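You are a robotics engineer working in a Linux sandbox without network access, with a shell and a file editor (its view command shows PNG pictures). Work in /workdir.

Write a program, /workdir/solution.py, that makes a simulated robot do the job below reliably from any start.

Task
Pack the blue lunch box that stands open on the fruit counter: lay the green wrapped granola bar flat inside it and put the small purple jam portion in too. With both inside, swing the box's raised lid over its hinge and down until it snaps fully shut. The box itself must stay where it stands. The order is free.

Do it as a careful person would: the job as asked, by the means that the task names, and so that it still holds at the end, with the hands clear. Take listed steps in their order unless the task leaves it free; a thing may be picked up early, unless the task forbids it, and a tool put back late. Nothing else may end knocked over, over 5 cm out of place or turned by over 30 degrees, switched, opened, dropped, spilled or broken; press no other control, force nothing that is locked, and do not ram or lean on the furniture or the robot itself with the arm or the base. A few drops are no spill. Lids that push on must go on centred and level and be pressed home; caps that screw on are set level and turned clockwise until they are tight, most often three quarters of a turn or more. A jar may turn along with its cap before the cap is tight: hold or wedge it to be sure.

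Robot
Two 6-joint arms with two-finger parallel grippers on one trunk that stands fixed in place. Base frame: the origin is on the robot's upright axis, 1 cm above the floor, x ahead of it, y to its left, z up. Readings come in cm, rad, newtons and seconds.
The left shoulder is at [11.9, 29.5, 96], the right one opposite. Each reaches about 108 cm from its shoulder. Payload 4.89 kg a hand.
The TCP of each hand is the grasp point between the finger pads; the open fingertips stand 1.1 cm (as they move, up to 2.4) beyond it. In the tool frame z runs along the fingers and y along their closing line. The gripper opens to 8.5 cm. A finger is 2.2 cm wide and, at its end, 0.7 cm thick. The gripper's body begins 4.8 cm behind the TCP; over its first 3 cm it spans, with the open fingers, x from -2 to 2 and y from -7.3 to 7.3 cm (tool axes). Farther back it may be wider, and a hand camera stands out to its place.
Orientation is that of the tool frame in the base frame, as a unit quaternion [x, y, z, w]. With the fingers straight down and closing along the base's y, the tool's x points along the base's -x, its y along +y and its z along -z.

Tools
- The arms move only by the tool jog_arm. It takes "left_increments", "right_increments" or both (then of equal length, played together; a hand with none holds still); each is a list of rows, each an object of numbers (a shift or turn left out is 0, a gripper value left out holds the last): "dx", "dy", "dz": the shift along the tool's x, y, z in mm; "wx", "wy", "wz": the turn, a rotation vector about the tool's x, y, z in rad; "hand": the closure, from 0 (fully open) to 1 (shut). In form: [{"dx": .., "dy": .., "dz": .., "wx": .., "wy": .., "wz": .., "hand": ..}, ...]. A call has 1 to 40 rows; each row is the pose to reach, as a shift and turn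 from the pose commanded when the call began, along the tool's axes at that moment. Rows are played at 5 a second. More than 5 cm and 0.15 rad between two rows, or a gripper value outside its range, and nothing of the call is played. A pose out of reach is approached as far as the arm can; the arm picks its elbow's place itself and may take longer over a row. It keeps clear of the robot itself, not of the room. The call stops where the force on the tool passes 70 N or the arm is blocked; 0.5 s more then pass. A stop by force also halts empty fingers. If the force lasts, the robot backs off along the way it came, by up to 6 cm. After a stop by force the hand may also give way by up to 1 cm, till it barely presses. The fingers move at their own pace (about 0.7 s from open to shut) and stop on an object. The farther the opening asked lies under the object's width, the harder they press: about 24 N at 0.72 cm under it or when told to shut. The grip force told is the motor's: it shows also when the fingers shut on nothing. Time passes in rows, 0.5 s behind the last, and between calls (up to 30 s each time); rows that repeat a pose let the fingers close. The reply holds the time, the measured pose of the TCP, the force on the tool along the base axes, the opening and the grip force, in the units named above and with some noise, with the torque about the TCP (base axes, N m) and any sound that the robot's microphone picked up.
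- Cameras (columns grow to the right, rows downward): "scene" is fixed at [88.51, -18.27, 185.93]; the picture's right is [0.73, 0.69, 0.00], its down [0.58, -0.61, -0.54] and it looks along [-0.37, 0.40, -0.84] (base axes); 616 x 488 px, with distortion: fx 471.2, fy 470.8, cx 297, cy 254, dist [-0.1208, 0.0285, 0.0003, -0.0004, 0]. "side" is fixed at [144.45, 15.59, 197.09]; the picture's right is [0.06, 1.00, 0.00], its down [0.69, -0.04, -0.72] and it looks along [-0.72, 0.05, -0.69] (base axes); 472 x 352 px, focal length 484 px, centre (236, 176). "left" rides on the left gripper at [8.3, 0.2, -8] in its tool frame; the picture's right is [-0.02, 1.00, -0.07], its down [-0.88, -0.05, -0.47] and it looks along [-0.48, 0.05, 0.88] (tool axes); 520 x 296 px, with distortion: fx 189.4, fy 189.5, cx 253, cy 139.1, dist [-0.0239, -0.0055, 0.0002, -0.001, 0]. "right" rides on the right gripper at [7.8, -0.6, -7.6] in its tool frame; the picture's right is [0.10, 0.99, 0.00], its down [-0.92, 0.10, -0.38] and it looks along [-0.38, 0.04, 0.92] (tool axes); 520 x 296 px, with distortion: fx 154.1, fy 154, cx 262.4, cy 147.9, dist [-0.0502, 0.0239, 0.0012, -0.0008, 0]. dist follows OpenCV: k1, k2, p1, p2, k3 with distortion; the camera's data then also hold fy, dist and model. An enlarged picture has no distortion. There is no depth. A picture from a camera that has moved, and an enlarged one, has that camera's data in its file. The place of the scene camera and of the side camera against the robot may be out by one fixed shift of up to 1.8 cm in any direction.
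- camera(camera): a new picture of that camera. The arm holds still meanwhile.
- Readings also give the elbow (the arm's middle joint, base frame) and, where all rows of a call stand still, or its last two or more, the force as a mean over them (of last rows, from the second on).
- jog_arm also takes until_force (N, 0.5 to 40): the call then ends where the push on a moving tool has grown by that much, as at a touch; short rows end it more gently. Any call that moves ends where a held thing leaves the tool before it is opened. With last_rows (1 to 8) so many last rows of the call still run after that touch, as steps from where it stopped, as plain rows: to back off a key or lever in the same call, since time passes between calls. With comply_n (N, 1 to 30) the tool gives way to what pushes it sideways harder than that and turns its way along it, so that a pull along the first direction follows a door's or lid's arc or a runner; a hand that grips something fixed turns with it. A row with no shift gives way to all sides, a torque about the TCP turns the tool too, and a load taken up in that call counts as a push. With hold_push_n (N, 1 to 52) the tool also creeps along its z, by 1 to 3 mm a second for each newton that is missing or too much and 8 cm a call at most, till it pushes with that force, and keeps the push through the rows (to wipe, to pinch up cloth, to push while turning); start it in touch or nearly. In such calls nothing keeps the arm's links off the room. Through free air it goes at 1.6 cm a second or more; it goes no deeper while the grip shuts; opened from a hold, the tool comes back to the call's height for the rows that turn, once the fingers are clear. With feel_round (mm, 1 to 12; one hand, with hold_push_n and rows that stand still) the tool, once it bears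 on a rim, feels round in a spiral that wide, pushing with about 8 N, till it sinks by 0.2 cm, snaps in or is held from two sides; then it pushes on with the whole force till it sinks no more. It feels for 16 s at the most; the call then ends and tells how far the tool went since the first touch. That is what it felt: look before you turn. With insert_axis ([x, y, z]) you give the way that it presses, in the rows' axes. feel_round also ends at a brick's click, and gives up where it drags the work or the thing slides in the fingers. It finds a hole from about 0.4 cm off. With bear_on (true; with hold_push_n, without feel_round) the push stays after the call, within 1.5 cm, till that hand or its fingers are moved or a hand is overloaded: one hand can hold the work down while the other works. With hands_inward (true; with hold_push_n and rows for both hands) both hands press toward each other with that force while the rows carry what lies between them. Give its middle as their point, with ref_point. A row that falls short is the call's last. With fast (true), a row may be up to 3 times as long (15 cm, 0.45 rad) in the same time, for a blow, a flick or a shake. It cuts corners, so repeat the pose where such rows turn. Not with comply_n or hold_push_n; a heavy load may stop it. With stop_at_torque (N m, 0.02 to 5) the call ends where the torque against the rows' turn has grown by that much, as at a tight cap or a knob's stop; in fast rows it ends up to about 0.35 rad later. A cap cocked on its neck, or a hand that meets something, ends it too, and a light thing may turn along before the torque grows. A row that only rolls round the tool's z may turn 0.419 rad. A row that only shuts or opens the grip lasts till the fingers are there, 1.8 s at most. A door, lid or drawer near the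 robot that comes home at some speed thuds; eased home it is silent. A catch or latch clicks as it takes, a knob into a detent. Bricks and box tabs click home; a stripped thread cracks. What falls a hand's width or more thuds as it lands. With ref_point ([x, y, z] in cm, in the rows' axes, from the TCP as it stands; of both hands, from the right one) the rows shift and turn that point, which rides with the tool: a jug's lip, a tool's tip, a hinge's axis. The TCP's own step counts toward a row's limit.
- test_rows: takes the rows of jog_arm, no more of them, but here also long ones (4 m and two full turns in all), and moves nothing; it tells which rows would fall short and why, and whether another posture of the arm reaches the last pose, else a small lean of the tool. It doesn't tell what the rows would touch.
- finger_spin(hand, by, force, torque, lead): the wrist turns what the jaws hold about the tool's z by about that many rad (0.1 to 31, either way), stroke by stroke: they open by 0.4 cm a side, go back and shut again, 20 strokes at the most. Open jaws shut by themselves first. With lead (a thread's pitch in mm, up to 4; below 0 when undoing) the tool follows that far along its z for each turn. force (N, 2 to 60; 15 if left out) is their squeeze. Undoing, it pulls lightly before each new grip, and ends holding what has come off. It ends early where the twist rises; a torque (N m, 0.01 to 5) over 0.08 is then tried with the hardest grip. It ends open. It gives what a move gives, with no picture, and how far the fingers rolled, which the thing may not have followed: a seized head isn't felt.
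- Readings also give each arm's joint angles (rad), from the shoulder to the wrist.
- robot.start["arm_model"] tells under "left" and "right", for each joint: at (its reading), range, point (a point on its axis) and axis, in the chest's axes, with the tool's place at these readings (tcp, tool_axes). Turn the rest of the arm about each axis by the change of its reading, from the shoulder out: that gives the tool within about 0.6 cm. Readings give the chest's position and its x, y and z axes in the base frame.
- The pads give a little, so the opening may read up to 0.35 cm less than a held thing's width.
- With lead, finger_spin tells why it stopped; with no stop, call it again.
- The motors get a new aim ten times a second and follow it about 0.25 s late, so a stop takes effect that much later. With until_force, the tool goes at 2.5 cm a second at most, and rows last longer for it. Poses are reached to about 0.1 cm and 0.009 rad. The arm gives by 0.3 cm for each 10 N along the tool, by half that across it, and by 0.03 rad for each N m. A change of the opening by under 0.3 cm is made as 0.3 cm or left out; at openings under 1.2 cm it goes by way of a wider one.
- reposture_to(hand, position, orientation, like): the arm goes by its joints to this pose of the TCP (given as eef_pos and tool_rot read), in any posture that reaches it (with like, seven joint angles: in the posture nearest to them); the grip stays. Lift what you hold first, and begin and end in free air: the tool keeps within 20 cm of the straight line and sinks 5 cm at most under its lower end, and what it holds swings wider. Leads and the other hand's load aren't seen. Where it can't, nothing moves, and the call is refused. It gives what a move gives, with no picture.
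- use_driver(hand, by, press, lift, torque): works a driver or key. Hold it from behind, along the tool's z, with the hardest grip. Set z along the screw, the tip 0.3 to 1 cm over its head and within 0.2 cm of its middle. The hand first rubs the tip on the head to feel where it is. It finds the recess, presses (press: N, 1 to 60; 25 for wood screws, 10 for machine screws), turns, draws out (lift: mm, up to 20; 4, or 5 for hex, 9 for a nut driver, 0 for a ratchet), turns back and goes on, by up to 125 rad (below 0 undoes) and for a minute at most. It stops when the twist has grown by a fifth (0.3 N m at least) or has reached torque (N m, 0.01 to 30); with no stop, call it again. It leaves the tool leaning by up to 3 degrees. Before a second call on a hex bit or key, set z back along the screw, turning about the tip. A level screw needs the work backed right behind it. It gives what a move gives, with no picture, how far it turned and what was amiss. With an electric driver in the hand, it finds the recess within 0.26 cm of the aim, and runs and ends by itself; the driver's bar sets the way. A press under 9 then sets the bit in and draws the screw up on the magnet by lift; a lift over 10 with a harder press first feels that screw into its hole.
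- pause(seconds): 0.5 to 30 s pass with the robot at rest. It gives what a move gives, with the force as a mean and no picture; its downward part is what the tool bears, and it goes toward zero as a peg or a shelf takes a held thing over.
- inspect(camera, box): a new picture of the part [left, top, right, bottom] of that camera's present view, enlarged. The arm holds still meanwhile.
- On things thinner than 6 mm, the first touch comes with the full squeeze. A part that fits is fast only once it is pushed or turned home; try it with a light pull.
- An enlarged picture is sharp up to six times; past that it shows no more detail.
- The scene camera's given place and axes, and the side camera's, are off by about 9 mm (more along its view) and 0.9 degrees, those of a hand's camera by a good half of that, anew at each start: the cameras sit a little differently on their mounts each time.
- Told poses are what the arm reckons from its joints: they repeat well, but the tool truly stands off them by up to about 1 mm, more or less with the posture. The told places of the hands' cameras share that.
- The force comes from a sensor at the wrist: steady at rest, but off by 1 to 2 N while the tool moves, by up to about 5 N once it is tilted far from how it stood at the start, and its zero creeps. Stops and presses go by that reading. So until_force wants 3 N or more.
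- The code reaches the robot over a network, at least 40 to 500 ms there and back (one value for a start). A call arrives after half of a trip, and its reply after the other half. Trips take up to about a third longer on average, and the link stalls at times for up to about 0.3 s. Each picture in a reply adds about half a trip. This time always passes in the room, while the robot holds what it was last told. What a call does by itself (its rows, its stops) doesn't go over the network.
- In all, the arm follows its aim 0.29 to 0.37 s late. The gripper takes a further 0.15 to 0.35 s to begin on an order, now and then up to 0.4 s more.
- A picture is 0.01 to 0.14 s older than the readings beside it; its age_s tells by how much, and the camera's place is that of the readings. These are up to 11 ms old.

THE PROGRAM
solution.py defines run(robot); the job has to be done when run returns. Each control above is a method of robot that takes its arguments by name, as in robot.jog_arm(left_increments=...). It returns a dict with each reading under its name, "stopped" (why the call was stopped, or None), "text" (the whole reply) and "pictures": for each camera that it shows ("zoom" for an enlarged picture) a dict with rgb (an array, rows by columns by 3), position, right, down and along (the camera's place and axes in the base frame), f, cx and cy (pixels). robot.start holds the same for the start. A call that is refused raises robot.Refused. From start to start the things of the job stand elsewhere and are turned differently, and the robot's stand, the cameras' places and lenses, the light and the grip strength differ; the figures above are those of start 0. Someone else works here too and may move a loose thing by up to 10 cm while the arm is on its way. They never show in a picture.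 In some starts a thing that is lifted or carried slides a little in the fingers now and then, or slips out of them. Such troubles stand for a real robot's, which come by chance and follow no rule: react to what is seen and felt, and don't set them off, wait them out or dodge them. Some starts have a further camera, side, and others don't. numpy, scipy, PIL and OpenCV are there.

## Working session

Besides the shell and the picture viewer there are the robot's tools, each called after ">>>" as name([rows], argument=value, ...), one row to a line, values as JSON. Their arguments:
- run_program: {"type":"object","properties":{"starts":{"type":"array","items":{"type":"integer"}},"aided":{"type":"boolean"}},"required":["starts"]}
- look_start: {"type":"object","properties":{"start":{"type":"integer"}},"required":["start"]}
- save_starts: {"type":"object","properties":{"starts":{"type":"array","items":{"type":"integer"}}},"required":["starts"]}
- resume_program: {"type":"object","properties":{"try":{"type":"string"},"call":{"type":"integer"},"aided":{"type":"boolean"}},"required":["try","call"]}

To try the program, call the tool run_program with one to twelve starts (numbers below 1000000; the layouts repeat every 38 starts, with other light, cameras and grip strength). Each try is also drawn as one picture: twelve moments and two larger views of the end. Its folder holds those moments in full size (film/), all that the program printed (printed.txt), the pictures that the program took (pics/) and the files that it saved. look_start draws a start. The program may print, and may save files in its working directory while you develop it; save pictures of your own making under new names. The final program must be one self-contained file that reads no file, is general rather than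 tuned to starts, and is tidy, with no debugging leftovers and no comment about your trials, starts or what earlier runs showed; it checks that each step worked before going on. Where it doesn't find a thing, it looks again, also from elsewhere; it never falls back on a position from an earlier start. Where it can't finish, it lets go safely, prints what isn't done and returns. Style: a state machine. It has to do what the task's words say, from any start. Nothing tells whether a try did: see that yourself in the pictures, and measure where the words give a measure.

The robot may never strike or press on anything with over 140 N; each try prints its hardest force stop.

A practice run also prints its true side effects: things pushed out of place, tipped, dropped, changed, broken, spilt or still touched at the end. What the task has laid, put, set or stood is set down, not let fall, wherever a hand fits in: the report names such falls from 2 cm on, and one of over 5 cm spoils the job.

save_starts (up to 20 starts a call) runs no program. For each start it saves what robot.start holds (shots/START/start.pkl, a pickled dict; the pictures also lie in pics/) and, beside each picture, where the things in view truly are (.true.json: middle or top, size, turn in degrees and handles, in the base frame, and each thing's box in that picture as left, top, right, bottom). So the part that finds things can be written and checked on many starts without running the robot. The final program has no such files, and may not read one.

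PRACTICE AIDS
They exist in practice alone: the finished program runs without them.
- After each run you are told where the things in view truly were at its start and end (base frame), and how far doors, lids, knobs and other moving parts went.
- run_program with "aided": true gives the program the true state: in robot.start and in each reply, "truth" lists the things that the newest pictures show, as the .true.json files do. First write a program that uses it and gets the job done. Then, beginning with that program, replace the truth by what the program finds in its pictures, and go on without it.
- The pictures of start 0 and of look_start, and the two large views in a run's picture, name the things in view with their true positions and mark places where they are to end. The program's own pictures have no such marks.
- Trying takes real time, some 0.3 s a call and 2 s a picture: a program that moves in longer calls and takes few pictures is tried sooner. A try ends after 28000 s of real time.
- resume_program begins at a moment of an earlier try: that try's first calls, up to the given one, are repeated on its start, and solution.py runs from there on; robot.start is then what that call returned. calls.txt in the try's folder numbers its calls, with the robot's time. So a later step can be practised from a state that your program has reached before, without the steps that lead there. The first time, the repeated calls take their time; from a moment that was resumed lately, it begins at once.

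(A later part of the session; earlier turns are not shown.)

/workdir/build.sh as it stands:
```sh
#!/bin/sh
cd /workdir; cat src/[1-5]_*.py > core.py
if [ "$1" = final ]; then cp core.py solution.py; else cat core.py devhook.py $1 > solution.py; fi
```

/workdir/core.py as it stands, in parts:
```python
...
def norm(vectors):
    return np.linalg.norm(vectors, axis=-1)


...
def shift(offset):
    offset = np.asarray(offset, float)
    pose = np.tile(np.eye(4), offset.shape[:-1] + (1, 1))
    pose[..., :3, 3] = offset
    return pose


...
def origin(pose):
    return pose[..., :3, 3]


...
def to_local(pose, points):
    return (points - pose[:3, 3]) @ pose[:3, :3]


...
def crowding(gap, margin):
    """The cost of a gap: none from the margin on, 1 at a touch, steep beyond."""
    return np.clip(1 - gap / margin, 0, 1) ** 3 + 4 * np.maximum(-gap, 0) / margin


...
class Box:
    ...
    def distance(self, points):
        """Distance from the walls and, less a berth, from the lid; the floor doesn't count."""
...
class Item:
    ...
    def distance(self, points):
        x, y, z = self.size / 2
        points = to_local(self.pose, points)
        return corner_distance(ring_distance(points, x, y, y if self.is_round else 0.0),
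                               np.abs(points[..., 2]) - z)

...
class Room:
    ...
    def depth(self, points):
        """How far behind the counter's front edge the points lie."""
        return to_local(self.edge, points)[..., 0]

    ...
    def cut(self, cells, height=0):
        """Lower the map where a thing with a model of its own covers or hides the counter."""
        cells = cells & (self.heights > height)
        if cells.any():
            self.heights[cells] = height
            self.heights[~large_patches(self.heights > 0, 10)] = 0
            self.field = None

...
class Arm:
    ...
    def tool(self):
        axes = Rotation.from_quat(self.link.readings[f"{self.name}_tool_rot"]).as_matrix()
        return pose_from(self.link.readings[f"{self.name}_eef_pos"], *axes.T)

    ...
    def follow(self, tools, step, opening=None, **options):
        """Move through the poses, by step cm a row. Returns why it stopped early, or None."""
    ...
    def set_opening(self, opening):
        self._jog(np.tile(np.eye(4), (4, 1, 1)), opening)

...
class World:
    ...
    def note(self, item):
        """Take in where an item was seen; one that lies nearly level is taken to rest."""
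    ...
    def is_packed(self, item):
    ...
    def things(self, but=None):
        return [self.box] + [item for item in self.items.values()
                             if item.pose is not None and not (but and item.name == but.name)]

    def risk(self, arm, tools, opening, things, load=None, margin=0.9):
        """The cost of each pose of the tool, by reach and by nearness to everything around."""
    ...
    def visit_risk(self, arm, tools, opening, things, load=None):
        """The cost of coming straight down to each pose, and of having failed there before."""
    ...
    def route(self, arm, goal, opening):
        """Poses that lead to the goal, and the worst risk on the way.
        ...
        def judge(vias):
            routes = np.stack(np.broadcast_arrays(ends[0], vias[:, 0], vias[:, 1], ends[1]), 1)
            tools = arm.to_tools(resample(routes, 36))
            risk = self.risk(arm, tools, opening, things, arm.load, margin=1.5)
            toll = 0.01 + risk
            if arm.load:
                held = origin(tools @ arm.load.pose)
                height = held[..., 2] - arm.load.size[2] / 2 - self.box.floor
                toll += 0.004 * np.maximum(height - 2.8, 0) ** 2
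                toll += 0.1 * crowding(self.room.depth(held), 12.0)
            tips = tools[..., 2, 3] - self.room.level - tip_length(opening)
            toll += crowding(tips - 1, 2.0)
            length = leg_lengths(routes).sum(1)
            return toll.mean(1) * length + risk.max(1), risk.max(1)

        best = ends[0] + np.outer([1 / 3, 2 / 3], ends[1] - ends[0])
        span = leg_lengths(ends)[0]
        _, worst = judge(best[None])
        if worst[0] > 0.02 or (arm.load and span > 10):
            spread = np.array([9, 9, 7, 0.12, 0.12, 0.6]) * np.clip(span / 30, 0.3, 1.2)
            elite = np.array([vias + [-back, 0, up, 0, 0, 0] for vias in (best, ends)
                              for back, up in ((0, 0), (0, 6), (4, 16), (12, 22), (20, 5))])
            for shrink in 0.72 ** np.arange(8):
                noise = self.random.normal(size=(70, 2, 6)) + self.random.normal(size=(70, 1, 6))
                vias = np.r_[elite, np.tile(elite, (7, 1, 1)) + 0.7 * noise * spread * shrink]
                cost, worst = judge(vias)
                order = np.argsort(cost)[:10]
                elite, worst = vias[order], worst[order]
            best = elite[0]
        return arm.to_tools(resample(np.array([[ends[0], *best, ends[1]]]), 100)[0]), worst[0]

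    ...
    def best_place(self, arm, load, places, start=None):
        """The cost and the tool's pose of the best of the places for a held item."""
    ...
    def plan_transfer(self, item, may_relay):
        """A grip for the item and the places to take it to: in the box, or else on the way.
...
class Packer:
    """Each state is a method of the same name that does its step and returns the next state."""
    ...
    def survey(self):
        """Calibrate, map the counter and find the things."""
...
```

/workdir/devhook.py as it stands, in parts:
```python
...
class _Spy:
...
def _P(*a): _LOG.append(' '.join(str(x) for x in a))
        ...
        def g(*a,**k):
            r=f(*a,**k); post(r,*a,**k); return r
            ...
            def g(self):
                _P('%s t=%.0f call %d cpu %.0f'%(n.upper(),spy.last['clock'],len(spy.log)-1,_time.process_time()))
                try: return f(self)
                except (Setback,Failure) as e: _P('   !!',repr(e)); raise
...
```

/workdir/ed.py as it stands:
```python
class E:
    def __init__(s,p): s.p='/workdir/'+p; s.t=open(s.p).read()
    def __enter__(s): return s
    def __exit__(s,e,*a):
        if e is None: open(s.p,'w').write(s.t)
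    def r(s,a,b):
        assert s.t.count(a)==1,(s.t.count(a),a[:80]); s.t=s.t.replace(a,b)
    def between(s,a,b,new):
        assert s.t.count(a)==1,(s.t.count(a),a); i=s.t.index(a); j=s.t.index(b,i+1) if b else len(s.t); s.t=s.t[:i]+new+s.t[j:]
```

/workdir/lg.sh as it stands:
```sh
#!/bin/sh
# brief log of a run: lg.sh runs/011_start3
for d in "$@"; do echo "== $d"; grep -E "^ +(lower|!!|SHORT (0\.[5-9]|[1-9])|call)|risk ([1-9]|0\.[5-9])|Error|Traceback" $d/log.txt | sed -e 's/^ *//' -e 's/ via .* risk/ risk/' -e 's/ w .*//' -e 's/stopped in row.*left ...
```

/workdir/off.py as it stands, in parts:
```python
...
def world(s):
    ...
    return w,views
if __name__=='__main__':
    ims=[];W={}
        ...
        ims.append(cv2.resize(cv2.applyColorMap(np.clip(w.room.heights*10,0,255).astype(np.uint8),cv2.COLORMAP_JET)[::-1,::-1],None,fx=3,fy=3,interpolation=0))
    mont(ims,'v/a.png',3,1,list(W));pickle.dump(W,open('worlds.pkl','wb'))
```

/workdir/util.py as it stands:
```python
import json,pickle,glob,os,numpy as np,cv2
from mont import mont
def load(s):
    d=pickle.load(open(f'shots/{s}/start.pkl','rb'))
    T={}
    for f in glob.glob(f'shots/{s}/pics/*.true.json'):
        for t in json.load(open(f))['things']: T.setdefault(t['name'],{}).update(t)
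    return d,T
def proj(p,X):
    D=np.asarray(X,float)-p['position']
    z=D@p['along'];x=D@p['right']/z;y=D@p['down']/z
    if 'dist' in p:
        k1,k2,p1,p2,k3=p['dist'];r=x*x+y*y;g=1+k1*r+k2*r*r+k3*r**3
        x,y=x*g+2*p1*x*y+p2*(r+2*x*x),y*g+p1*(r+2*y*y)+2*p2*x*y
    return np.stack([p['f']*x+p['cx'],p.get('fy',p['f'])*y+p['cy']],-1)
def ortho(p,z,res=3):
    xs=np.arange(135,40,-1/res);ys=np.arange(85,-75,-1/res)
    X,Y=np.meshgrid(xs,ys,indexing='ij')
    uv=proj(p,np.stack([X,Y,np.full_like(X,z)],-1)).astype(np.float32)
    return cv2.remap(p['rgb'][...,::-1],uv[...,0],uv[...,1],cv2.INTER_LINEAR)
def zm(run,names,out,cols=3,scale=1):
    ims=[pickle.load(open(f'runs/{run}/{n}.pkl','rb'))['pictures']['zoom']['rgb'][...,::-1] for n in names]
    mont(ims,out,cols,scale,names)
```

>>> run_program(starts=[130,139,140,141,142,143,145,146,147,151])

```text
start 130: the program ran to its end; ended at 272 s after 113 calls; force stops 0; side effects: none; picture: runs/018_start130/film.png
truly, at the start (base frame, cm): granola bar middle [67.8, -24.2, 94.8], turned -158.0 degrees; lunch box top [76.2, 26.3, 94.4], turned 44.0 degrees; jam portion middle [82.7, -20.5, 94.9], turned -26.0 degrees; lunch box lid middle [67.8, 35.0, 105.9], turned to 105.0 degrees (shut 0.0, open 105.0); lunch box middle [76.2, 26.3, 96.3], turned 44.0 degrees
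truly, at the end (base frame, cm): granola bar middle [74.4, 24.8, 95.2], turned 26.0 degrees; lunch box top [76.2, 26.3, 94.4], turned 44.0 degrees; jam portion middle [77.2, 31.7, 95.3], turned 153.0 degrees; lunch box lid middle [76.4, 26.1, 101.2], turned to -0.0 degrees (shut 0.0, open 105.0)
truly, parts that move: lunch box lid turns from 0 (shut) to 105 (open) degrees: 105 at the start, -0 to 105 on the way, -0 at the end; cutlery drawer slides from 0 (shut) to 360 (open) mm: 0 at the start, 0 to 0 on the way, 0 at the end; spoon lever slides from 0 (shut) to 18 (open) mm: -0 at the start, -0 to -0 on the way, -0 at the end; bowl drawer slides from 0 (shut) to 360 (open) mm: 0 at the start, 0 to 0 on the way, 0 at the end; fork lever slides from 0 (shut) to 18 (open) mm: -0 at the start, -0 to -0 on the way, -0 at the end; fruit drawer slides from 0 (shut) to 360 (open) mm: 0 at the start, 0 to 0 on the way, 0 at the end
The granola bar slipped from the fingers.
Done: the bar and the jam are in the box, and its lid is snapped shut.
SUR CHO APP GRI CAR LOC CHO APP GRI CAR SET LOC CHO APP GRI CAR SET LOC CHO SWI CHE PRE

start 139: the program ran to its end; ended at 227 s after 96 calls; force stops 0; side effects: none; picture: runs/018_start139/film.png
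truly, at the start (base frame, cm): granola bar middle [73.0, -3.7, 94.5], turned 175.0 degrees; lunch box top [71.5, 50.5, 94.0], turned 169.0 degrees; jam portion middle [69.1, 8.8, 94.5], turned -148.0 degrees; lunch box lid middle [69.2, 39.0, 105.0], turned to 105.0 degrees (shut 0.0, open 105.0)
truly, at the end (base frame, cm): granola bar middle [69.1, 51.5, 94.9], turned -173.0 degrees; lunch box top [71.5, 50.5, 94.0], turned 169.0 degrees; jam portion middle [75.2, 47.3, 94.9], turned 159.0 degrees; lunch box lid middle [71.5, 50.7, 100.6], turned to -0.0 degrees (shut 0.0, open 105.0)
truly, parts that move: lunch box lid turns from 0 (shut) to 105 (open) degrees: 105 at the start, -0 to 105 on the way, -0 at the end; spoon lever slides from 0 (shut) to 18 (open) mm: -0 at the start, -0 to -0 on the way, -0 at the end; cutlery drawer slides from 0 (shut) to 360 (open) mm: 0 at the start, 0 to 0 on the way, 0 at the end; fruit drawer slides from 0 (shut) to 360 (open) mm: 0 at the start, 0 to 0 on the way, 0 at the end; bowl drawer slides from 0 (shut) to 360 (open) mm: 0 at the start, 0 to 0 on the way, 0 at the end
Done: the bar and the jam are in the box, and its lid is snapped shut.
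SUR CHO APP GRI CAR SET LOC CHO APP LOC CHO APP GRI CAR SET LOC CHO SWI CHE PRE

start 140: the program ran to its end; ended at 287 s after 108 calls; force stops 0; side effects: none; picture: runs/018_start140/film.png
truly, at the start (base frame, cm): granola bar middle [72.5, -28.9, 94.8], turned 1.0 degrees; lunch box top [70.1, 18.5, 94.4], turned 46.0 degrees; jam portion middle [76.7, -0.9, 94.8], turned -167.0 degrees; lunch box lid middle [62.3, 26.0, 104.6], turned to 105.0 degrees (shut 0.0, open 105.0); lunch box middle [70.1, 18.5, 96.0], turned 46.0 degrees
truly, at the end (base frame, cm): granola bar middle [69.3, 16.2, 95.2], turned 29.0 degrees; lunch box top [70.1, 18.5, 94.4], turned 46.0 degrees; jam portion middle [70.0, 22.3, 95.2], turned 12.0 degrees; lunch box lid middle [70.2, 18.3, 100.4], turned to -0.0 degrees (shut 0.0, open 105.0)
truly, parts that move: lunch box lid turns from 0 (shut) to 105 (open) degrees: 105 at the start, -0 to 105 on the way, -0 at the end; spoon lever slides from 0 (shut) to 18 (open) mm: -0 at the start, -0 to -0 on the way, -0 at the end; cutlery drawer slides from 0 (shut) to 360 (open) mm: 0 at the start, 0 to 0 on the way, 0 at the end; fork lever slides from 0 (shut) to 18 (open) mm: -0 at the start, -0 to -0 on the way, -0 at the end; bowl drawer slides from 0 (shut) to 360 (open) mm: 0 at the start, 0 to 0 on the way, 0 at the end; fruit drawer slides from 0 (shut) to 360 (open) mm: 0 at the start, 0 to 0 on the way, 0 at the end
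Done: the bar and the jam are in the box, and its lid is snapped shut.
SUR CHO APP GRI CAR SET LOC CHO APP GRI LOC CHO APP GRI CAR SET LOC CHO SWI CHE PRE

start 141: the program ran to its end; ended at 291 s after 111 calls; force stops 0; side effects: none; picture: runs/018_start141/film.png
truly, at the start (base frame, cm): granola bar middle [64.9, -23.6, 94.8], turned 157.0 degrees; lunch box top [73.4, 9.4, 94.5], turned 168.0 degrees; jam portion middle [73.3, -18.7, 94.9], turned -16.0 degrees; lunch box lid middle [71.0, -1.4, 104.9], turned to 105.0 degrees (shut 0.0, open 105.0)
truly, at the end (base frame, cm): granola bar middle [71.5, 10.4, 95.2], turned -174.0 degrees; lunch box top [73.4, 9.4, 94.5], turned 168.0 degrees; jam portion middle [76.1, 5.9, 95.3], turned -115.0 degrees; lunch box lid middle [73.4, 9.7, 100.7], turned to -0.0 degrees (shut 0.0, open 105.0)
truly, parts that move: lunch box lid turns from 0 (shut) to 105 (open) degrees: 105 at the start, -0 to 105 on the way, -0 at the end; cutlery drawer slides from 0 (shut) to 360 (open) mm: 0 at the start, 0 to 0 on the way, 0 at the end; spoon lever slides from 0 (shut) to 18 (open) mm: -0 at the start, -0 to -0 on the way, -0 at the end; bowl drawer slides from 0 (shut) to 360 (open) mm: 0 at the start, 0 to 0 on the way, 0 at the end; fruit drawer slides from 0 (shut) to 360 (open) mm: 0 at the start, 0 to 0 on the way, 0 at the end
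Done: the bar and the jam are in the box, and its lid is snapped shut.
SUR CHO APP GRI CAR SET LOC CHO APP GRI LOC CHO APP GRI CAR SET LOC CHO SWI CHE PRE

start 142: the program ran to its end; ended at 261 s after 109 calls; force stops 0; side effects: none; picture: runs/018_start142/film.png
truly, at the start (base frame, cm): granola bar middle [77.3, -26.3, 95.1], turned 129.0 degrees; lunch box top [66.9, 12.8, 94.7], turned -19.0 degrees; jam portion middle [81.9, -9.6, 95.1], turned -69.0 degrees; lunch box lid middle [70.7, 23.8, 105.7], turned to 105.0 degrees (shut 0.0, open 105.0)
truly, at the end (base frame, cm): granola bar middle [64.7, 13.6, 95.6], turned 173.0 degrees; lunch box top [66.9, 12.9, 94.7], turned -19.0 degrees; jam portion middle [72.8, 9.1, 95.5], turned -132.0 degrees; lunch box lid middle [66.8, 12.6, 101.3], turned to -0.0 degrees (shut 0.0, open 105.0)
truly, parts that move: lunch box lid turns from 0 (shut) to 105 (open) degrees: 105 at the start, -0 to 105 on the way, -0 at the end; spoon lever slides from 0 (shut) to 18 (open) mm: -0 at the start, -0 to -0 on the way, -0 at the end; fork lever slides from 0 (shut) to 18 (open) mm: -0 at the start, -0 to -0 on the way, -0 at the end; cutlery drawer slides from 0 (shut) to 360 (open) mm: 0 at the start, 0 to 0 on the way, 0 at the end; bowl drawer slides from 0 (shut) to 360 (open) mm: 0 at the start, 0 to 0 on the way, 0 at the end
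Done: the bar and the jam are in the box, and its lid is snapped shut.
SUR CHO APP GRI LOC CHO APP GRI CAR SET LOC CHO APP GRI CAR SET LOC CHO SWI CHE PRE

start 143: the program ran to its end; ended at 370 s after 132 calls; force stops 0; side effects: none; picture: runs/018_start143/film.png
truly, at the start (base frame, cm): granola bar middle [76.6, -14.3, 94.9], turned 162.0 degrees; lunch box top [80.7, 11.1, 94.4], turned 125.0 degrees; jam portion middle [76.5, -5.5, 94.9], turned 25.0 degrees; lunch box lid middle [71.1, 4.3, 105.6], turned to 105.0 degrees (shut 0.0, open 105.0)
truly, at the end (base frame, cm): granola bar middle [79.6, 13.3, 95.3], turned 143.0 degrees; lunch box top [80.7, 11.1, 94.5], turned 125.0 degrees; jam portion middle [80.3, 6.5, 95.4], turned -152.0 degrees; lunch box lid middle [81.0, 11.3, 101.1], turned to -0.0 degrees (shut 0.0, open 105.0)
truly, parts that move: lunch box lid turns from 0 (shut) to 105 (open) degrees: 105 at the start, -0 to 105 on the way, -0 at the end; bowl drawer slides from 0 (shut) to 360 (open) mm: 0 at the start, 0 to 0 on the way, 0 at the end; cutlery drawer slides from 0 (shut) to 360 (open) mm: 0 at the start, 0 to 0 on the way, 0 at the end; spoon lever slides from 0 (shut) to 18 (open) mm: -0 at the start, -0 to -0 on the way, -0 at the end; fruit drawer slides from 0 (shut) to 360 (open) mm: 0 at the start, 0 to 0 on the way, 0 at the end
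Done: the bar and the jam are in the box, and its lid is snapped shut.
SUR CHO APP GRI CAR SET LOC CHO APP GRI CAR SET LOC CHO APP GRI CAR SET LOC CHO APP GRI CAR SET LOC CHO SWI CHE PRE

start 145: the program ran to its end; ended at 224 s after 98 calls; force stops 0; side effects: none; picture: runs/018_start145/film.png
truly, at the start (base frame, cm): granola bar middle [76.6, -10.3, 94.7], turned 160.0 degrees; lunch box top [71.1, 9.0, 94.2], turned 122.0 degrees; jam portion middle [65.0, -9.4, 94.7], turned -142.0 degrees; lunch box lid middle [61.5, 3.0, 104.9], turned to 105.0 degrees (shut 0.0, open 105.0)
truly, at the end (base frame, cm): granola bar middle [73.1, 7.4, 95.1], turned 103.0 degrees; lunch box top [71.1, 9.0, 94.2], turned 122.0 degrees; jam portion middle [67.1, 11.2, 95.1], turned -28.0 degrees; lunch box lid middle [71.3, 9.1, 100.6], turned to -0.0 degrees (shut 0.0, open 105.0)
truly, parts that move: lunch box lid turns from 0 (shut) to 105 (open) degrees: 105 at the start, -0 to 105 on the way, -0 at the end; bowl drawer slides from 0 (shut) to 360 (open) mm: 0 at the start, 0 to 0 on the way, 0 at the end; cutlery drawer slides from 0 (shut) to 360 (open) mm: 0 at the start, 0 to 0 on the way, 0 at the end; fruit drawer slides from 0 (shut) to 360 (open) mm: 0 at the start, 0 to 0 on the way, 0 at the end
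Done: the bar and the jam are in the box, and its lid is snapped shut.
SUR CHO APP GRI CAR SET LOC CHO APP GRI CAR SET LOC CHO SWI CHE PRE

start 146: the program ran to its end; ended at 213 s after 85 calls; force stops 0; side effects: none; picture: runs/018_start146/film.png
truly, at the start (base frame, cm): granola bar middle [81.5, 4.4, 94.1], turned -104.0 degrees; lunch box top [67.2, 40.2, 93.6], turned 63.0 degrees; jam portion middle [67.5, -12.6, 94.1], turned -163.0 degrees; lunch box lid middle [57.5, 45.2, 103.9], turned to 105.0 degrees (shut 0.0, open 105.0); lunch box middle [67.2, 40.2, 95.3], turned 63.0 degrees
truly, at the end (base frame, cm): granola bar middle [67.1, 39.1, 94.5], turned -135.0 degrees; lunch box top [67.1, 40.2, 93.6], turned 63.0 degrees; jam portion middle [66.1, 44.6, 94.5], turned 5.0 degrees; lunch box lid middle [67.4, 40.1, 99.8], turned to -0.0 degrees (shut 0.0, open 105.0); lunch box middle [67.1, 40.2, 95.3], turned 63.0 degrees
truly, parts that move: lunch box lid turns from 0 (shut) to 105 (open) degrees: 105 at the start, -0 to 105 on the way, -0 at the end; spoon lever slides from 0 (shut) to 18 (open) mm: -0 at the start, -0 to -0 on the way, -0 at the end; bowl drawer slides from 0 (shut) to 360 (open) mm: 0 at the start, 0 to 0 on the way, 0 at the end; fruit drawer slides from 0 (shut) to 360 (open) mm: 0 at the start, 0 to 0 on the way, 0 at the end; cutlery drawer slides from 0 (shut) to 360 (open) mm: 0 at the start, 0 to 0 on the way, 0 at the end
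Done: the bar and the jam are in the box, and its lid is snapped shut.
SUR CHO APP GRI CAR SET LOC CHO APP GRI CAR SET LOC CHO SWI CHE PRE

start 147: the program ran to its end; ended at 329 s after 131 calls; force stops 0; side effects: none; picture: runs/018_start147/film.png
truly, at the start (base frame, cm): granola bar middle [64.0, -28.2, 95.2], turned -34.0 degrees; lunch box top [82.6, 15.0, 94.8], turned 103.0 degrees; jam portion middle [67.9, -13.6, 95.2], turned -135.0 degrees; lunch box lid middle [72.4, 12.6, 104.7], turned to 105.0 degrees (shut 0.0, open 105.0)
truly, at the end (base frame, cm): granola bar middle [83.4, 17.1, 95.6], turned -58.0 degrees; lunch box top [82.6, 15.0, 94.8], turned 103.0 degrees; jam portion middle [80.7, 12.0, 95.6], turned 99.0 degrees; lunch box lid middle [82.8, 15.0, 100.7], turned to -0.0 degrees (shut 0.0, open 105.0)
truly, parts that move: lunch box lid turns from 0 (shut) to 105 (open) degrees: 105 at the start, -0 to 105 on the way, -0 at the end; bowl drawer slides from 0 (shut) to 360 (open) mm: 0 at the start, 0 to 0 on the way, 0 at the end; cutlery drawer slides from 0 (shut) to 360 (open) mm: 0 at the start, 0 to 0 on the way, 0 at the end; spoon lever slides from 0 (shut) to 18 (open) mm: -0 at the start, -0 to -0 on the way, -0 at the end; fruit drawer slides from 0 (shut) to 360 (open) mm: 0 at the start, 0 to 0 on the way, 0 at the end
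The granola bar slipped from the fingers.
Done: the bar and the jam are in the box, and its lid is snapped shut.
SUR CHO APP GRI LOC CHO APP GRI CAR LOC CHO APP GRI CAR SET LOC CHO APP GRI CAR SET LOC CHO SWI CHE PRE

start 151: the program ran to its end; ended at 237 s after 88 calls; force stops 0; side effects: none; picture: runs/018_start151/film.png
truly, at the start (base frame, cm): granola bar middle [75.0, 28.2, 94.9], turned 40.0 degrees; lunch box top [68.1, 50.9, 94.5], turned -141.0 degrees; jam portion middle [78.3, 10.4, 94.9], turned -9.0 degrees; lunch box lid middle [75.6, 41.6, 105.8], turned to 105.0 degrees (shut 0.0, open 105.0)
truly, at the end (base frame, cm): granola bar middle [65.8, 49.2, 95.4], turned 28.0 degrees; lunch box top [68.1, 50.9, 94.5], turned -141.0 degrees; jam portion middle [72.9, 55.7, 95.4], turned 31.0 degrees; lunch box lid middle [67.9, 51.1, 101.2], turned to -0.0 degrees (shut 0.0, open 105.0); lunch box middle [68.1, 50.9, 96.4], turned -141.0 degrees
truly, parts that move: lunch box lid turns from 0 (shut) to 105 (open) degrees: 105 at the start, -0 to 105 on the way, -0 at the end; spoon lever slides from 0 (shut) to 18 (open) mm: -0 at the start, -0 to -0 on the way, -0 at the end; bowl drawer slides from 0 (shut) to 360 (open) mm: 0 at the start, 0 to 0 on the way, 0 at the end; fruit drawer slides from 0 (shut) to 360 (open) mm: 0 at the start, 0 to 0 on the way, 0 at the end
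Done: the bar and the jam are in the box, and its lid is snapped shut.
SUR CHO APP GRI CAR SET LOC CHO APP GRI CAR SET LOC CHO SWI CHE PRE
```

```bash
cd /workdir; ./lg.sh runs/018_* | sed "s/call [0-9]* \['heard: click'\]/click/; s/lower //g" | paste - -; for s in 140 141 142 147; do echo == $s; awk '!/fit [123] (gra|jam)/ || !s{print} {s=/fit [123] (gra|jam)/}' runs/018_start$s/log.txt | grep -v -E "route|box|SHORT" | grep -B3 -A6 -E "open.* 0\.[0-9]$" | awk '/^GRIP/{g=$0; p=prev; o=""; n=0} /open/{o=o" "$4"/"$5;n++} /^LOCATE/{f=(n>=5)} f&&/fit/{print substr(p,1,42),o,substr($0,1,42); f=0;n=0} {prev=$0}'; done
```

```text
== runs/018_start130	-0.24;call 39 ['SLIP;-0.24;-0.01;-0.23;-0.04;0.67;click;0.12;
== runs/018_start139	-0.25;0.01;-0.35;0.03;0.57;click;0.05;
== runs/018_start140	-0.43;-0.08;-0.58;-0.61;0.04;0.28;click;-0.19;
== runs/018_start141	-0.32;0.14;-0.33;-0.34;-0.03;0.51;click;0.01;
== runs/018_start142	0.59;route right [ 70.7 -29.  105.6] lean 14 roll -85 risk 0.66;route right [ 74.4 -31.2 102.5] lean 36 roll 52 risk 0.62;-0.34;-0.02;-0.41;0.01;0.58;click;0.01;
== runs/018_start143	-0.48;-0.02;-0.48;0.54;-0.32;route right [ 69.9  -8.3 102.3] lean 36 roll -64 risk 2.97;0.01;-0.53;0.05;0.35;click;-0.13;
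== runs/018_start145	-0.31;0.2;-0.23;route left [ 67.3  11.4 102.3] lean 24 roll 154 risk 0.54;0.06;0.49;0.51;click;0.03;
== runs/018_start146	-0.4;-0.0;-0.41;0.0;0.41;click;-0.06;
== runs/018_start147	-0.3;-0.32;call 62 ['SLIP;-0.3;-0.04;-0.38;-0.05;0.48;0.47;click;0.04;
== runs/018_start151	route left [ 74.4  27.7 102.5] lean 24 roll -45 risk 0.94;-0.5;-0.06;-0.58;0.06;0.38;click;-0.19;
== 140
   fit 1 jam [76.68 -0.8  94.91] yaw 35.8   3.93/0.0 3.64/0.0 3.32/0.0 2.92/0.3 5.44/0.1    fit 3 jam [76.68 -0.8  94.91] yaw 35.8 
== 141
   fit 1 jam [ 73.35 -18.57  94.85] yaw 92  3.24/0.0 2.92/0.2 2.65/0.0 2.3/0.1 4.72/0.1    fit 3 jam [ 73.56 -13.12  94.76] yaw 91
== 142
   fit 1 gra [ 77.33 -26.31  95.05] yaw 12  3.43/0.1 3.13/0.1 2.83/0.1 2.51/0.1 4.72/0.0    fit 3 gra [ 75.21 -32.18  95.  ] yaw 12
== 147
   fit 1 gra [ 64.07 -28.12  95.17] yaw 14  3.43/0.1 3.13/0.0 2.84/0.0 2.52/0.0 4.73/0.1    fit 3 gra [ 64.07 -28.12  95.17] yaw 14
```

```bash
cd /workdir; awk '!/fit [123] (gra|jam)/ || !s{print} {s=/fit [123] (gra|jam)/}' runs/018_start143/log.txt | grep -v -E "SHORT|CHOOSE|open|fit [12] box|lean 14|^[A-Z]" | cut -c1-125 | head -40
```

```text
   fit 10 box [80.53 11.05 94.13] yaw 125.4 k 1.061 lid 104.4 share 0.92
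   fit 10 gra [ 76.54 -14.25  94.93] yaw 161.8 tilt 0.0 size [12.51  4.  ] share 0.98
   fit 10 jam [76.58 -5.46 94.98] yaw 63.6 tilt 0.0 size [4.41 4.41] share 0.97
   route right [ 76.5 -14.2 102.1] lean 0 roll 29 via [ 52. -28. 118.] [ 67. -25. 109.] risk 0.26
   fit 1 gra [ 76.65 -14.23  94.93] yaw 161.9 tilt 0.0 size [12.61  4.03] share 1.00
   lower -0.48 w 5.51 sq 0.2
   fit 1 gra [ 76.75 -14.23  94.75] yaw -18.5 tilt 1.7 size [12.6   4.03] share 1.00
   route right [ 66.  -16.1 102.1] lean 0 roll 42 via [ 73. -15. 100.] [ 69. -16. 100.] top 5.2 risk 0.04
   fit 1 gra [ 66.23 -16.15 100.34] yaw -30.2 tilt 1.8 size [12.6   4.03] share 1.00
   route right [ 66.  -16.1 102.1] lean 0 roll 42 via [ 66. -16. 102.] [ 66. -16. 102.] top 5.2 risk 0.00
   lower -0.02 w 3.84 sq 9.6
   fit 2 gra [ 66.05 -16.03  94.89] yaw -30.3 tilt 0.4 size [12.6   4.03] share 1.00
   route right [ 36. -30. 124.] lean 0 roll -3 via [ 59. -26. 112.] [ 48. -28. 118.] risk 0.00
   route left [ 66.  -16.  102.1] lean 0 roll -4 via [ 46.  21. 117.] [ 56.   3. 109.] risk 0.02
   fit 1 gra [ 65.97 -16.06  94.93] yaw 149.7 tilt 0.0 size [12.54  4.01] share 1.00
   lower -0.48 w 5.51 sq 0.2
   fit 1 gra [ 66.05 -16.07  94.7 ] yaw -30.7 tilt 1.9 size [12.53  4.01] share 1.00
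   route left [ 80.3  12.3 102.4] lean 0 roll 24 via [ 45.   4. 109.] [ 65.  23. 103.] top 12.8 risk 0.49
   fit 1 gra [ 64.78  22.39 101.39] yaw -77.6 tilt 6.5 size [12.53  4.01] share 1.00
   route left [ 79.7  13.2 102.7] lean 0 roll 25 via [ 72.  29. 101.] [ 76.  22. 103.] top 6.3 risk 0.14
   lower 0.54 w 3.84 sq 12.1
   route left [ 80.5  15.2 106.8] lean 0 roll 50 via [ 80.  12. 107.] [ 80.  14. 107.] risk 0.00
   fit 2 gra [79.64 13.15 95.25] yaw -36.7 tilt 1.0 size [12.61  4.03] share 1.00
   route left [ 36.  40. 124.] lean 0 roll 23 via [ 67.  25. 113.] [ 51.  32. 119.] risk 0.00
   route right [ 76.4  -6.3 102.3] lean 36 roll -63 via [ 50. -22. 116.] [ 63. -15. 109.] risk 0.06
   fit 1 jam [76.42 -5.26 94.98] yaw 63.8 tilt 0.0 size [4.57 4.57] share 1.00
   lower -0.32 w 5.21 sq 0.0
   fit 1 jam [76.44 -5.16 94.97] yaw 75.0 tilt 3.0 size [4.57 4.57] share 1.00
   route right [ 69.9  -8.3 102.3] lean 36 roll -64 via [74. -8. 99.] [ 72.  -8. 100.] top 5.2 risk 2.97
   fit 1 jam [ 70.2   -7.35 100.5 ] yaw 75.2 tilt 1.8 size [4.57 4.57] share 1.00
   route right [ 69.5 -11.3 102.2] lean 35 roll -68 via [ 70.  -9. 102.] [ 70. -10. 102.] top 5.2 risk 0.00
   lower 0.01 w 4.29 sq 12.3
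   route right [ 64.1  -8.9 107.9] lean 0 roll -132 via [ 68. -11. 104.] [ 66. -10. 106.] risk 0.00
   fit 2 jam [ 69.61 -10.67  95.05] yaw 73.6 tilt 1.3 size [4.53 4.53] share 1.00
   route right [ 36. -30. 124.] lean 0 roll -3 via [ 53. -14. 112.] [ 44. -22. 118.] risk 0.00
   route left [ 69.4 -10.8 102.2] lean 12 roll -79 via [ 47.  23. 117.] [ 58.   6. 109.] risk 0.00
   fit 1 jam [ 69.66 -10.65  94.98] yaw 77.8 tilt 0.0 size [4.53 4.53] share 1.00
   lower -0.53 w 6.04 sq 0.1
   fit 1 jam [ 69.69 -10.59  94.97] yaw 45.0 tilt 0.6 size [4.53 4.53] share 1.00
   route left [ 80.3   6.5 102.6] lean 12 roll 117 via [ 59.   8. 105.] [ 66.  32. 103.] top 8.1 risk 0.06
```

```bash
cd /workdir; nproc; cat > mkw.py <<'EOF'
import pickle,glob,os,re
os.environ['OMP_NUM_THREADS']='1'
from core import *
from off import R
from multiprocessing import Pool
class Fake:
    Refused=KeyError
    def __init__(s,l): s.l=l; s.i=0; s.start=l[0][2]
    def nxt(s,n):
        s.i+=1; assert s.l[s.i][0]==n; return s.l[s.i][2]
    def jog_arm(s,**k): return s.nxt('jog_arm')
    def inspect(s,**k): return s.nxt('inspect')
def mk(d):
    p=Packer(Fake(pickle.load(open(d+'/log.pkl','rb')))); p.survey(); p.link.robot=None
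    p.link.readings={k:v for k,v in p.link.readings.items() if k!='pictures'}
    return p.world
if __name__=='__main__':
    D={}
    for d in sorted(glob.glob('runs/01[1-9]*'))+['runs/010_start0']:
        if os.path.exists(d+'/log.pkl'): D[int(d.split('start')[1])%38]=d
    W={}
    for k in sorted(D):
        try: W[k]=mk(D[k])
        except AssertionError: print('skip',k)
    pickle.dump(W,open('worlds38.pkl','wb')); print(sorted(W))
EOF
time python3 mkw.py
cat > off3.py <<'EOF'
import os;os.environ['OMP_NUM_THREADS']='1';os.environ['OPENBLAS_NUM_THREADS']='1'
import sys,time,pickle
from core import *
from multiprocessing import Pool
W=pickle.load(open('worlds38.pkl','rb'))
def put(a,T):
    a.link.readings[a.name+'_eef_pos']=origin(T);a.link.readings[a.name+'_tool_rot']=Rotation.from_matrix(T[:3,:3]).as_quat()
def one(s):
    w=W[s];out=[];tot=0
    for a in w.arms: put(a,a.rest)
    for n in list(w.items):
        for k in range(4):
            it=w.items[n];g,pl=w.plan_transfer(it,k<3);a=g.arm
            c0=w.visit_risk(a,g.tool,g.opening,w.things(but=it))
            put(a,shift(3*Z)@g.tool);a.load=replace(it,pose=g.hold)
            c,T=w.best_place(a,a.load,pl,g.tool);r,risk=w.route(a,shift(w.box.entry_height*Z)@T,it.size[1])
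            h=origin(r@g.hold);dl=np.r_[0,norm(np.diff(h,axis=0))];off=dl[w.room.depth(h)<2].sum();top=h[:,2].max()-w.box.floor-.8
            fine=w.risk(a,r,it.size[1],w.things(but=it),a.load,1.5).max()
            it=w.note(replace(it,pose=T@g.hold));a.load=None;put(a,a.rest);tot+=off
            if off>0 or top>8 or fine>.6 or c0>2.5 or c>3: out.append('%s%s off%.0f top%.0f r%.1f c%.1f/%.1f'%(n[0],a.name[0],off,top,fine,c0,c))
            else: out.append(n[0]+a.name[0])
            if w.is_packed(it): break
    return s,out,tot
if __name__=='__main__':
    with Pool() as p: res=p.map(one,sorted(W))
    print(' | '.join('%d: %s'%(s,', '.join(o)) for s,o,_ in res)); print(sum(t for *_,t in res))
EOF
time python3 off3.py
```

```text
2
skip 0
skip 3
skip 4
skip 6
skip 7
skip 18
skip 24
skip 35
skip 36
[1, 2, 5, 8, 9, 10, 11, 12, 13, 14, 15, 16, 17, 19, 20, 21, 22, 23, 25, 26, 27, 28, 29, 30, 31, 32, 33, 34, 37]
1: gl, jl off0 top10 r0.4 c0.0/0.8 | 2: gr, jl | 5: gl, jl | 8: gl, jl | 9: gr, jl | 10: gr, gl, jl | 11: gr, jl | 12: gr off0 top6 r1.5 c4.0/1.2, jl | 13: gl, jl | 14: gr, jl | 15: gr off27 top9 r0.3 c0.0/1.6, jr, jl off14 top7 r0.0 c0.0/0.7 | 16: gr, jr, jl | 17: gl, jl | 19: gl, jl | 20: gl, jl | 21: gr, jl | 22: gr, jl | 23: gr, gl off22 top6 r0.0 c0.0/0.9, jl off9 top6 r0.0 c0.0/0.8 | 25: gl off42 top7 r0.3 c0.0/0.8, jl off26 top6 r0.1 c0.0/0.8 | 26: gr, jl | 27: gr off46 top6 r0.0 c0.0/0.8, jl off39 top10 r0.1 c0.3/0.7 | 28: gr, jr | 29: gr, gl off34 top7 r0.1 c0.0/0.6, jr off0 top5 r2.2 c0.0/0.3, jl off28 top6 r0.2 c0.0/0.9 | 30: gl off0 top5 r0.1 c4.9/1.6, jr, jl | 31: gr, jl off58 top9 r0.4 c0.1/0.8 | 32: gl, jl | 33: gl off0 top11 r0.7 c0.2/1.4, jl off0 top20 r0.2 c0.0/1.4 | 34: gl, jl | 37: gl, jl
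345.32814429339624
real	3m38.728s
user	3m27.106s
sys	0m15.413s

real	0m44.058s
user	1m25.663s
sys	0m0.703s
```

```bash
cd /workdir; cat > tmp1.py <<'EOF'
from ed import E
with E('src/4_plan.py') as e:
    e.r('''                toll += 0.004 * np.maximum(height - 2.8, 0) ** 2
                toll += 0.1 * crowding(self.room.depth(held), 12.0)
''','''                toll += np.interp(height, [3, 6, 10, 40], [0, 0.03, 0.14, 0.5])
                toll += np.interp(self.room.depth(held), [-30, 1, 5, 14], [1, 0.7, 0.15, 0])
''')
    e.r('''            return toll.mean(1) * length + risk.max(1), risk.max(1)
''','''            worst = risk.max(1)
            return toll.mean(1) * length + worst + 12 * worst ** 2, worst
''')
    e.r('''for back, up in ((0, 0), (0, 6), (4, 16), (12, 22), (20, 5))])''','''for back, up in ((0, 0), (0, 6), (-15, 3), (0, 20), (12, 22),
                                               (20, 5))])''')
    e.r('''                noise = self.random.normal(size=(70, 2, 6)) + self.random.normal(size=(70, 1, 6))
                vias = np.r_[elite, np.tile(elite, (7, 1, 1)) + 0.7 * noise * spread * shrink]''','''                noise = self.random.normal(size=(96, 2, 6)) + self.random.normal(size=(96, 1, 6))
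                vias = np.r_[elite, np.tile(elite, (8, 1, 1)) + 0.7 * noise * spread * shrink]''')
    e.r('np.argsort(cost)[:10]','np.argsort(cost)[:12]')
import pickle
from core import *
from off import R
W=pickle.load(open('worlds38.pkl','rb'));O=pickle.load(open('worlds.pkl','rb'))
for s in (0,3,4,18,36):
    w=O[s];w.room.cut(w.box.distance(w.room.cells+14*Z)<9,8);w.arms[0].link.robot=None;W[s]=w
pickle.dump(W,open('worlds38.pkl','wb'))
EOF
python3 tmp1.py; ./build.sh; python3 off3.py | tr '|' '\n' | grep -E "off|^[0-9.]*$"
```

```text
 3: gr off0 top6 r0.7 c1.6/1.0, jl 
 4: gr, jl off0 top12 r0.0 c0.0/0.9 
 12: gr off0 top7 r1.5 c4.0/1.2, jl 
 15: gr off0 top23 r0.3 c0.0/1.6, jr, jl off0 top24 r0.0 c0.0/0.7 
 23: gr, gl off0 top21 r0.1 c0.0/0.9, jl off0 top23 r0.1 c0.0/0.8 
 25: gl off0 top25 r0.0 c0.0/0.8, jl off0 top25 r0.0 c0.0/0.8 
 27: gr off0 top23 r0.0 c0.0/0.8, jl off0 top21 r0.1 c0.3/0.7 
 29: gr, gl off0 top26 r0.0 c0.0/0.6, jr off0 top5 r2.2 c0.0/0.3, jl off0 top23 r0.2 c0.0/0.9 
 30: gl off0 top6 r0.1 c4.9/1.6, jr, jl 
 31: gr, jl off18 top27 r0.1 c0.1/0.8 
 33: gl off0 top14 r0.1 c0.2/1.4, jl off0 top20 r0.2 c0.0/1.4 
 36: gr off0 top24 r0.1 c0.0/1.3, jr off0 top23 r3.1 c5.8/0.7 
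 37: gl off0 top23 r0.0 c0.1/0.5, jl off0 top13 r0.0 c0.0/0.9
18.10421893430902
```

```bash
cd /workdir; cat > t_high.py <<'EOF'
def _tamper(p,spy):
    rng=np.random.default_rng(int(abs(sum(spy.start['left_eef_pos'])*100))+SEED); done=[]; mv=Packer.move
    def move(self,arm,tools,step=4.0,opening=None,until_force=None):
        if arm.load and done.count(arm.load.name)<2 and len(tools)>20:
            h=origin(tools@arm.load.pose)[:,2]-self.world.room.level
            if h.max()>12:
                i=rng.choice(np.flatnonzero(h>10)); done.append(arm.load.name); w=arm.opening
                arm.follow(tools[:i+1],step); arm.set_opening(w+1.6); spy.pause(seconds=2)
                spy.camera(camera='scene'); t=spy.T[arm.load.name]
                _P('   !! DROP',arm.load.name[:3],'from',to_local(self.world.box.pose,origin(tools[i]@arm.load.pose)).round(),'->',to_local(self.world.box.pose,np.array(t['centre'])).round(),'tilt',t.get('tilt')); return
        return mv(self,arm,tools,step,opening,until_force)
    Packer.move=move
SEED=1
EOF
./build.sh t_high.py
```

```text
(no output)
```

>>> run_program(starts=[25,27,29,15], aided=true)

```text
start 25: the program ran to its end; ended at 426 s after 186 calls; force stops 0; side effects: none; picture: runs/019_start25/film.png
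truly, at the start (base frame, cm): granola bar middle [73.0, -3.7, 94.5], turned 175.0 degrees; lunch box top [71.5, 50.5, 94.0], turned 169.0 degrees; jam portion middle [69.1, 8.8, 94.5], turned -148.0 degrees; lunch box lid middle [69.2, 39.0, 105.0], turned to 105.0 degrees (shut 0.0, open 105.0)
truly, at the end (base frame, cm): granola bar middle [68.9, 51.5, 94.9], turned -172.0 degrees; lunch box top [71.5, 50.4, 94.0], turned 169.0 degrees; jam portion middle [73.7, 47.1, 94.9], turned 80.0 degrees; lunch box lid middle [71.5, 50.7, 100.6], turned to -0.0 degrees (shut 0.0, open 105.0)
truly, parts that move: lunch box lid turns from 0 (shut) to 105 (open) degrees: 105 at the start, -0 to 105 on the way, -0 at the end; spoon lever slides from 0 (shut) to 18 (open) mm: -0 at the start, -0 to -0 on the way, -0 at the end; cutlery drawer slides from 0 (shut) to 360 (open) mm: 0 at the start, 0 to 0 on the way, 0 at the end; bowl drawer slides from 0 (shut) to 360 (open) mm: 0 at the start, 0 to 0 on the way, 0 at the end; fruit drawer slides from 0 (shut) to 360 (open) mm: 0 at the start, 0 to 0 on the way, 0 at the end
The granola bar slipped from the fingers.
The granola bar slipped from the fingers.
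The jam portion slipped from the fingers.
The jam portion slipped from the fingers.
Done: the bar and the jam are in the box, and its lid is snapped shut.
SUR CHO APP LOC CHO APP GRI CAR LOC CHO APP GRI CAR LOC CHO APP GRI CAR SET LOC CHO APP GRI CAR LOC CHO APP LOC CHO APP GRI CAR LOC CHO APP GRI CAR SET LOC CHO SWI CHE PRE

start 27: the program ran to its end; ended at 385 s after 161 calls; force stops 0; side effects: left jam was dropped, not set down; granola bar was dropped, not set down; jam portion was let fall 20 cm into its place; picture: runs/019_start27/film.png
truly, at the start (base frame, cm): granola bar middle [64.9, -23.6, 94.8], turned 157.0 degrees; lunch box top [73.4, 9.4, 94.5], turned 168.0 degrees; jam portion middle [73.3, -18.7, 94.9], turned -16.0 degrees; lunch box lid middle [71.0, -1.4, 104.9], turned to 105.0 degrees (shut 0.0, open 105.0); lunch box middle [73.4, 9.4, 96.2], turned 168.0 degrees
truly, at the end (base frame, cm): granola bar middle [71.3, 10.2, 95.2], turned -174.0 degrees; lunch box top [73.4, 9.5, 94.5], turned 168.0 degrees; jam portion middle [77.8, -2.6, 94.9], turned -68.0 degrees; lunch box lid middle [71.0, -1.4, 104.9], turned to 105.0 degrees (shut 0.0, open 105.0)
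truly, parts that move: lunch box lid turns from 0 (shut) to 105 (open) degrees: 105 at the start, 105 to 105 on the way, 105 at the end; cutlery drawer slides from 0 (shut) to 360 (open) mm: 0 at the start, 0 to 0 on the way, 0 at the end; spoon lever slides from 0 (shut) to 18 (open) mm: -0 at the start, -0 to -0 on the way, -0 at the end; bowl drawer slides from 0 (shut) to 360 (open) mm: 0 at the start, 0 to 0 on the way, 0 at the end; fork lever slides from 0 (shut) to 18 (open) mm: -0 at the start, -0 to -0 on the way, -0 at the end; fruit drawer slides from 0 (shut) to 360 (open) mm: 0 at the start, 0 to 0 on the way, 0 at the end
The granola bar slipped from the fingers.
The granola bar slipped from the fingers.
The jam portion slipped from the fingers.
The jam portion slipped from the fingers.
The jam portion slipped from the fingers.
Stopping: the fingers can't get at the jam portion.
Not done: the jam portion isn't in the box; the lid isn't shut.
SUR CHO APP GRI CAR LOC CHO APP GRI CAR LOC CHO APP GRI CAR SET LOC CHO APP GRI CAR LOC CHO APP LOC CHO APP GRI LOC CHO APP GRI CAR LOC CHO APP DRA

start 29: the program ran to its end; ended at 255 s after 120 calls; force stops 0; side effects: granola bar on the floor; granola bar was dropped, not set down; picture: runs/019_start29/film.png
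truly, at the start (base frame, cm): granola bar middle [76.6, -14.3, 94.9], turned 162.0 degrees; lunch box top [80.7, 11.1, 94.4], turned 125.0 degrees; jam portion middle [76.5, -5.5, 94.9], turned 25.0 degrees; lunch box lid middle [71.1, 4.3, 105.6], turned to 105.0 degrees (shut 0.0, open 105.0)
truly, at the end (base frame, cm): granola bar middle [63.9, 18.6, 1.4], turned 69.0 degrees; lunch box top [80.7, 11.1, 94.5], turned 125.0 degrees; jam portion middle [76.5, -5.5, 94.9], turned 25.0 degrees; lunch box lid middle [71.1, 4.3, 105.6], turned to 105.0 degrees (shut 0.0, open 105.0)
truly, parts that move: lunch box lid turns from 0 (shut) to 105 (open) degrees: 105 at the start, 105 to 105 on the way, 105 at the end; bowl drawer slides from 0 (shut) to 360 (open) mm: 0 at the start, 0 to 0 on the way, 0 at the end; fruit drawer slides from 0 (shut) to 360 (open) mm: 0 at the start, 0 to 0 on the way, 0 at the end; cutlery drawer slides from 0 (shut) to 360 (open) mm: 0 at the start, 0 to 0 on the way, 0 at the end; fork lever slides from 0 (shut) to 18 (open) mm: -0 at the start, -0 to -0 on the way, -0 at the end
Trying again: the right hand met something on its way down.
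The granola bar slipped from the fingers.
Stopping: the granola bar is nowhere to be seen on the counter.
Not done: the granola bar isn't in the box; the jam portion isn't in the box; the lid isn't shut.
SUR CHO APP GRI LOC CHO APP GRI CAR LOC

start 15: the program ran to its end; ended at 771 s after 344 calls; force stops 0; side effects: left jam on the floor; picture: runs/019_start15/film.png
truly, at the start (base frame, cm): granola bar middle [88.8, -22.0, 93.5], turned 123.0 degrees; lunch box top [73.3, 21.7, 93.1], turned 175.0 degrees; jam portion middle [73.4, -30.7, 93.5], turned -5.0 degrees; lunch box lid middle [72.3, 10.4, 103.8], turned to 105.0 degrees (shut 0.0, open 105.0)
truly, at the end (base frame, cm): granola bar middle [72.1, 22.4, 93.9], turned -168.0 degrees; lunch box top [73.3, 21.7, 93.1], turned 175.0 degrees; jam portion middle [45.2, -108.6, 0.0], turned -43.0 degrees; lunch box lid middle [72.3, 10.4, 103.8], turned to 105.0 degrees (shut 0.0, open 105.0)
truly, parts that move: lunch box lid turns from 0 (shut) to 105 (open) degrees: 105 at the start, 105 to 105 on the way, 105 at the end; bowl drawer slides from 0 (shut) to 360 (open) mm: 0 at the start, 0 to 0 on the way, 0 at the end; fruit drawer slides from 0 (shut) to 360 (open) mm: 0 at the start, 0 to 0 on the way, 0 at the end; spoon lever slides from 0 (shut) to 18 (open) mm: -0 at the start, -0 to -0 on the way, -0 at the end; cutlery drawer slides from 0 (shut) to 360 (open) mm: 0 at the start, 0 to 0 on the way, 0 at the end
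The granola bar slipped from the fingers.
The granola bar slipped from the fingers.
The granola bar slipped from the fingers.
The jam portion slipped from the fingers.
The jam portion slipped from the fingers.
The jam portion slipped from the fingers.
Trying again: the left arm didn't get through (stopped in row 3 (left hand): the force on the tool changed by as much as was asked; the commanded pose now lies on the row's line, as far along as the tool got).
Trying again: the left arm didn't get through (stopped in row 31 (left hand): the force on the tool changed by as much as was asked; the commanded pose now lies on the row's line, as far along as the tool got).
Trying again: the left arm didn't get through (stopped in row 33 (left hand): the force on the tool changed by as much as was asked; the commanded pose now lies on the row's line, as far along as the tool got).
Trying again: the left arm didn't get through (stopped in row 34 (left hand): the force on the tool changed by as much as was asked; the commanded pose now lies on the row's line, as far along as the tool got).
Stopping: the jam portion is nowhere to be seen on the counter.
Not done: the jam portion isn't in the box; the lid isn't shut.
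SUR CHO APP GRI CAR LOC CHO APP GRI CAR LOC CHO APP GRI CAR SET LOC CHO APP GRI CAR LOC CHO APP GRI CAR SET LOC CHO APP GRI LOC CHO APP GRI CAR SET LOC CHO APP LOC CHO APP GRI CAR LOC CHO APP GRI CAR LOC CHO APP LOC CHO APP LOC CHO APP LOC LOC
```

```bash
cd /workdir; grep -E "DROP|left the tool" runs/019_*/log.txt | sed -e 's/runs.019_start//; s/.log.txt: *!! DROP//' | cut -c1-90; grep -B2 "get through" runs/019_start15/log.txt | grep -E "route" | cut -c1-130
```

```text
15 gra from [-12.  39.  13.] -> [-12.  39.   1.] tilt 0
15/log.txt:   call 55 ['stopped in row 11 (right hand): the held thing left the tool; the 
15 gra from [-2. 17. 21.] -> [-10.  30.   1.] tilt 0
15/log.txt:   call 95 ['heard: thud', 'stopped in row 10 (left hand): the held thing left 
15/log.txt:   call 154 ['stopped in row 12 (right hand): the held thing left the tool; the
15 jam from [-3. 23. 15.] -> [ 1. 27.  1.] tilt 0
15 jam from [-4. 23. 18.] -> [ 17. 132. -92.] tilt 0
25 gra from [-5. 31. 12.] -> [-6. 32.  1.] tilt 0
25 gra from [-6. 27. 13.] -> [-6. 27.  1.] tilt 0
25 jam from [-7. 32. 11.] -> [-2. 42.  1.] tilt 180
25 jam from [-4. 12. 24.] -> [ 2. 30.  1.] tilt 0
27 gra from [-4. 14. 22.] -> [-1. 21.  1.] tilt 0
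27 gra from [ 1. 24. 19.] -> [ 1. 24.  1.] tilt 0
27 jam from [-6. 27. 13.] -> [-4. 22.  1.] tilt 0
27/log.txt:   call 131 ['stopped in row 7 (left hand): the held thing left the tool; the c
27 jam from [-4. 17. 21.] -> [-7. 11.  1.] tilt 0
29 gra from [-5. 14. 22.] -> [ 16.   9. -93.] tilt 180
   route left [ 95.1  33.9 100.6] lean 36 roll 138 via [ 89.  34. 103.] [ 90.  35. 101.] risk 8.61
   route left [ 93.6  36.9 100.6] lean 36 roll 140 via [ 88.  33. 106.] [ 85.  32. 102.] risk 5.18
   route left [ 93.9  36.9 100.6] lean 36 roll 140 via [ 83.  31. 104.] [ 81.  32. 102.] risk 5.73
   route left [ 88.6  31.3 104.1] lean 14 roll 88 via [ 87.  32. 106.] [ 86.  31. 105.] risk 1.16
   route left [ 88.9  32.3 102.1] lean 14 roll -92 via [ 80.  30. 103.] [ 79.  29. 106.] risk 1.62
```

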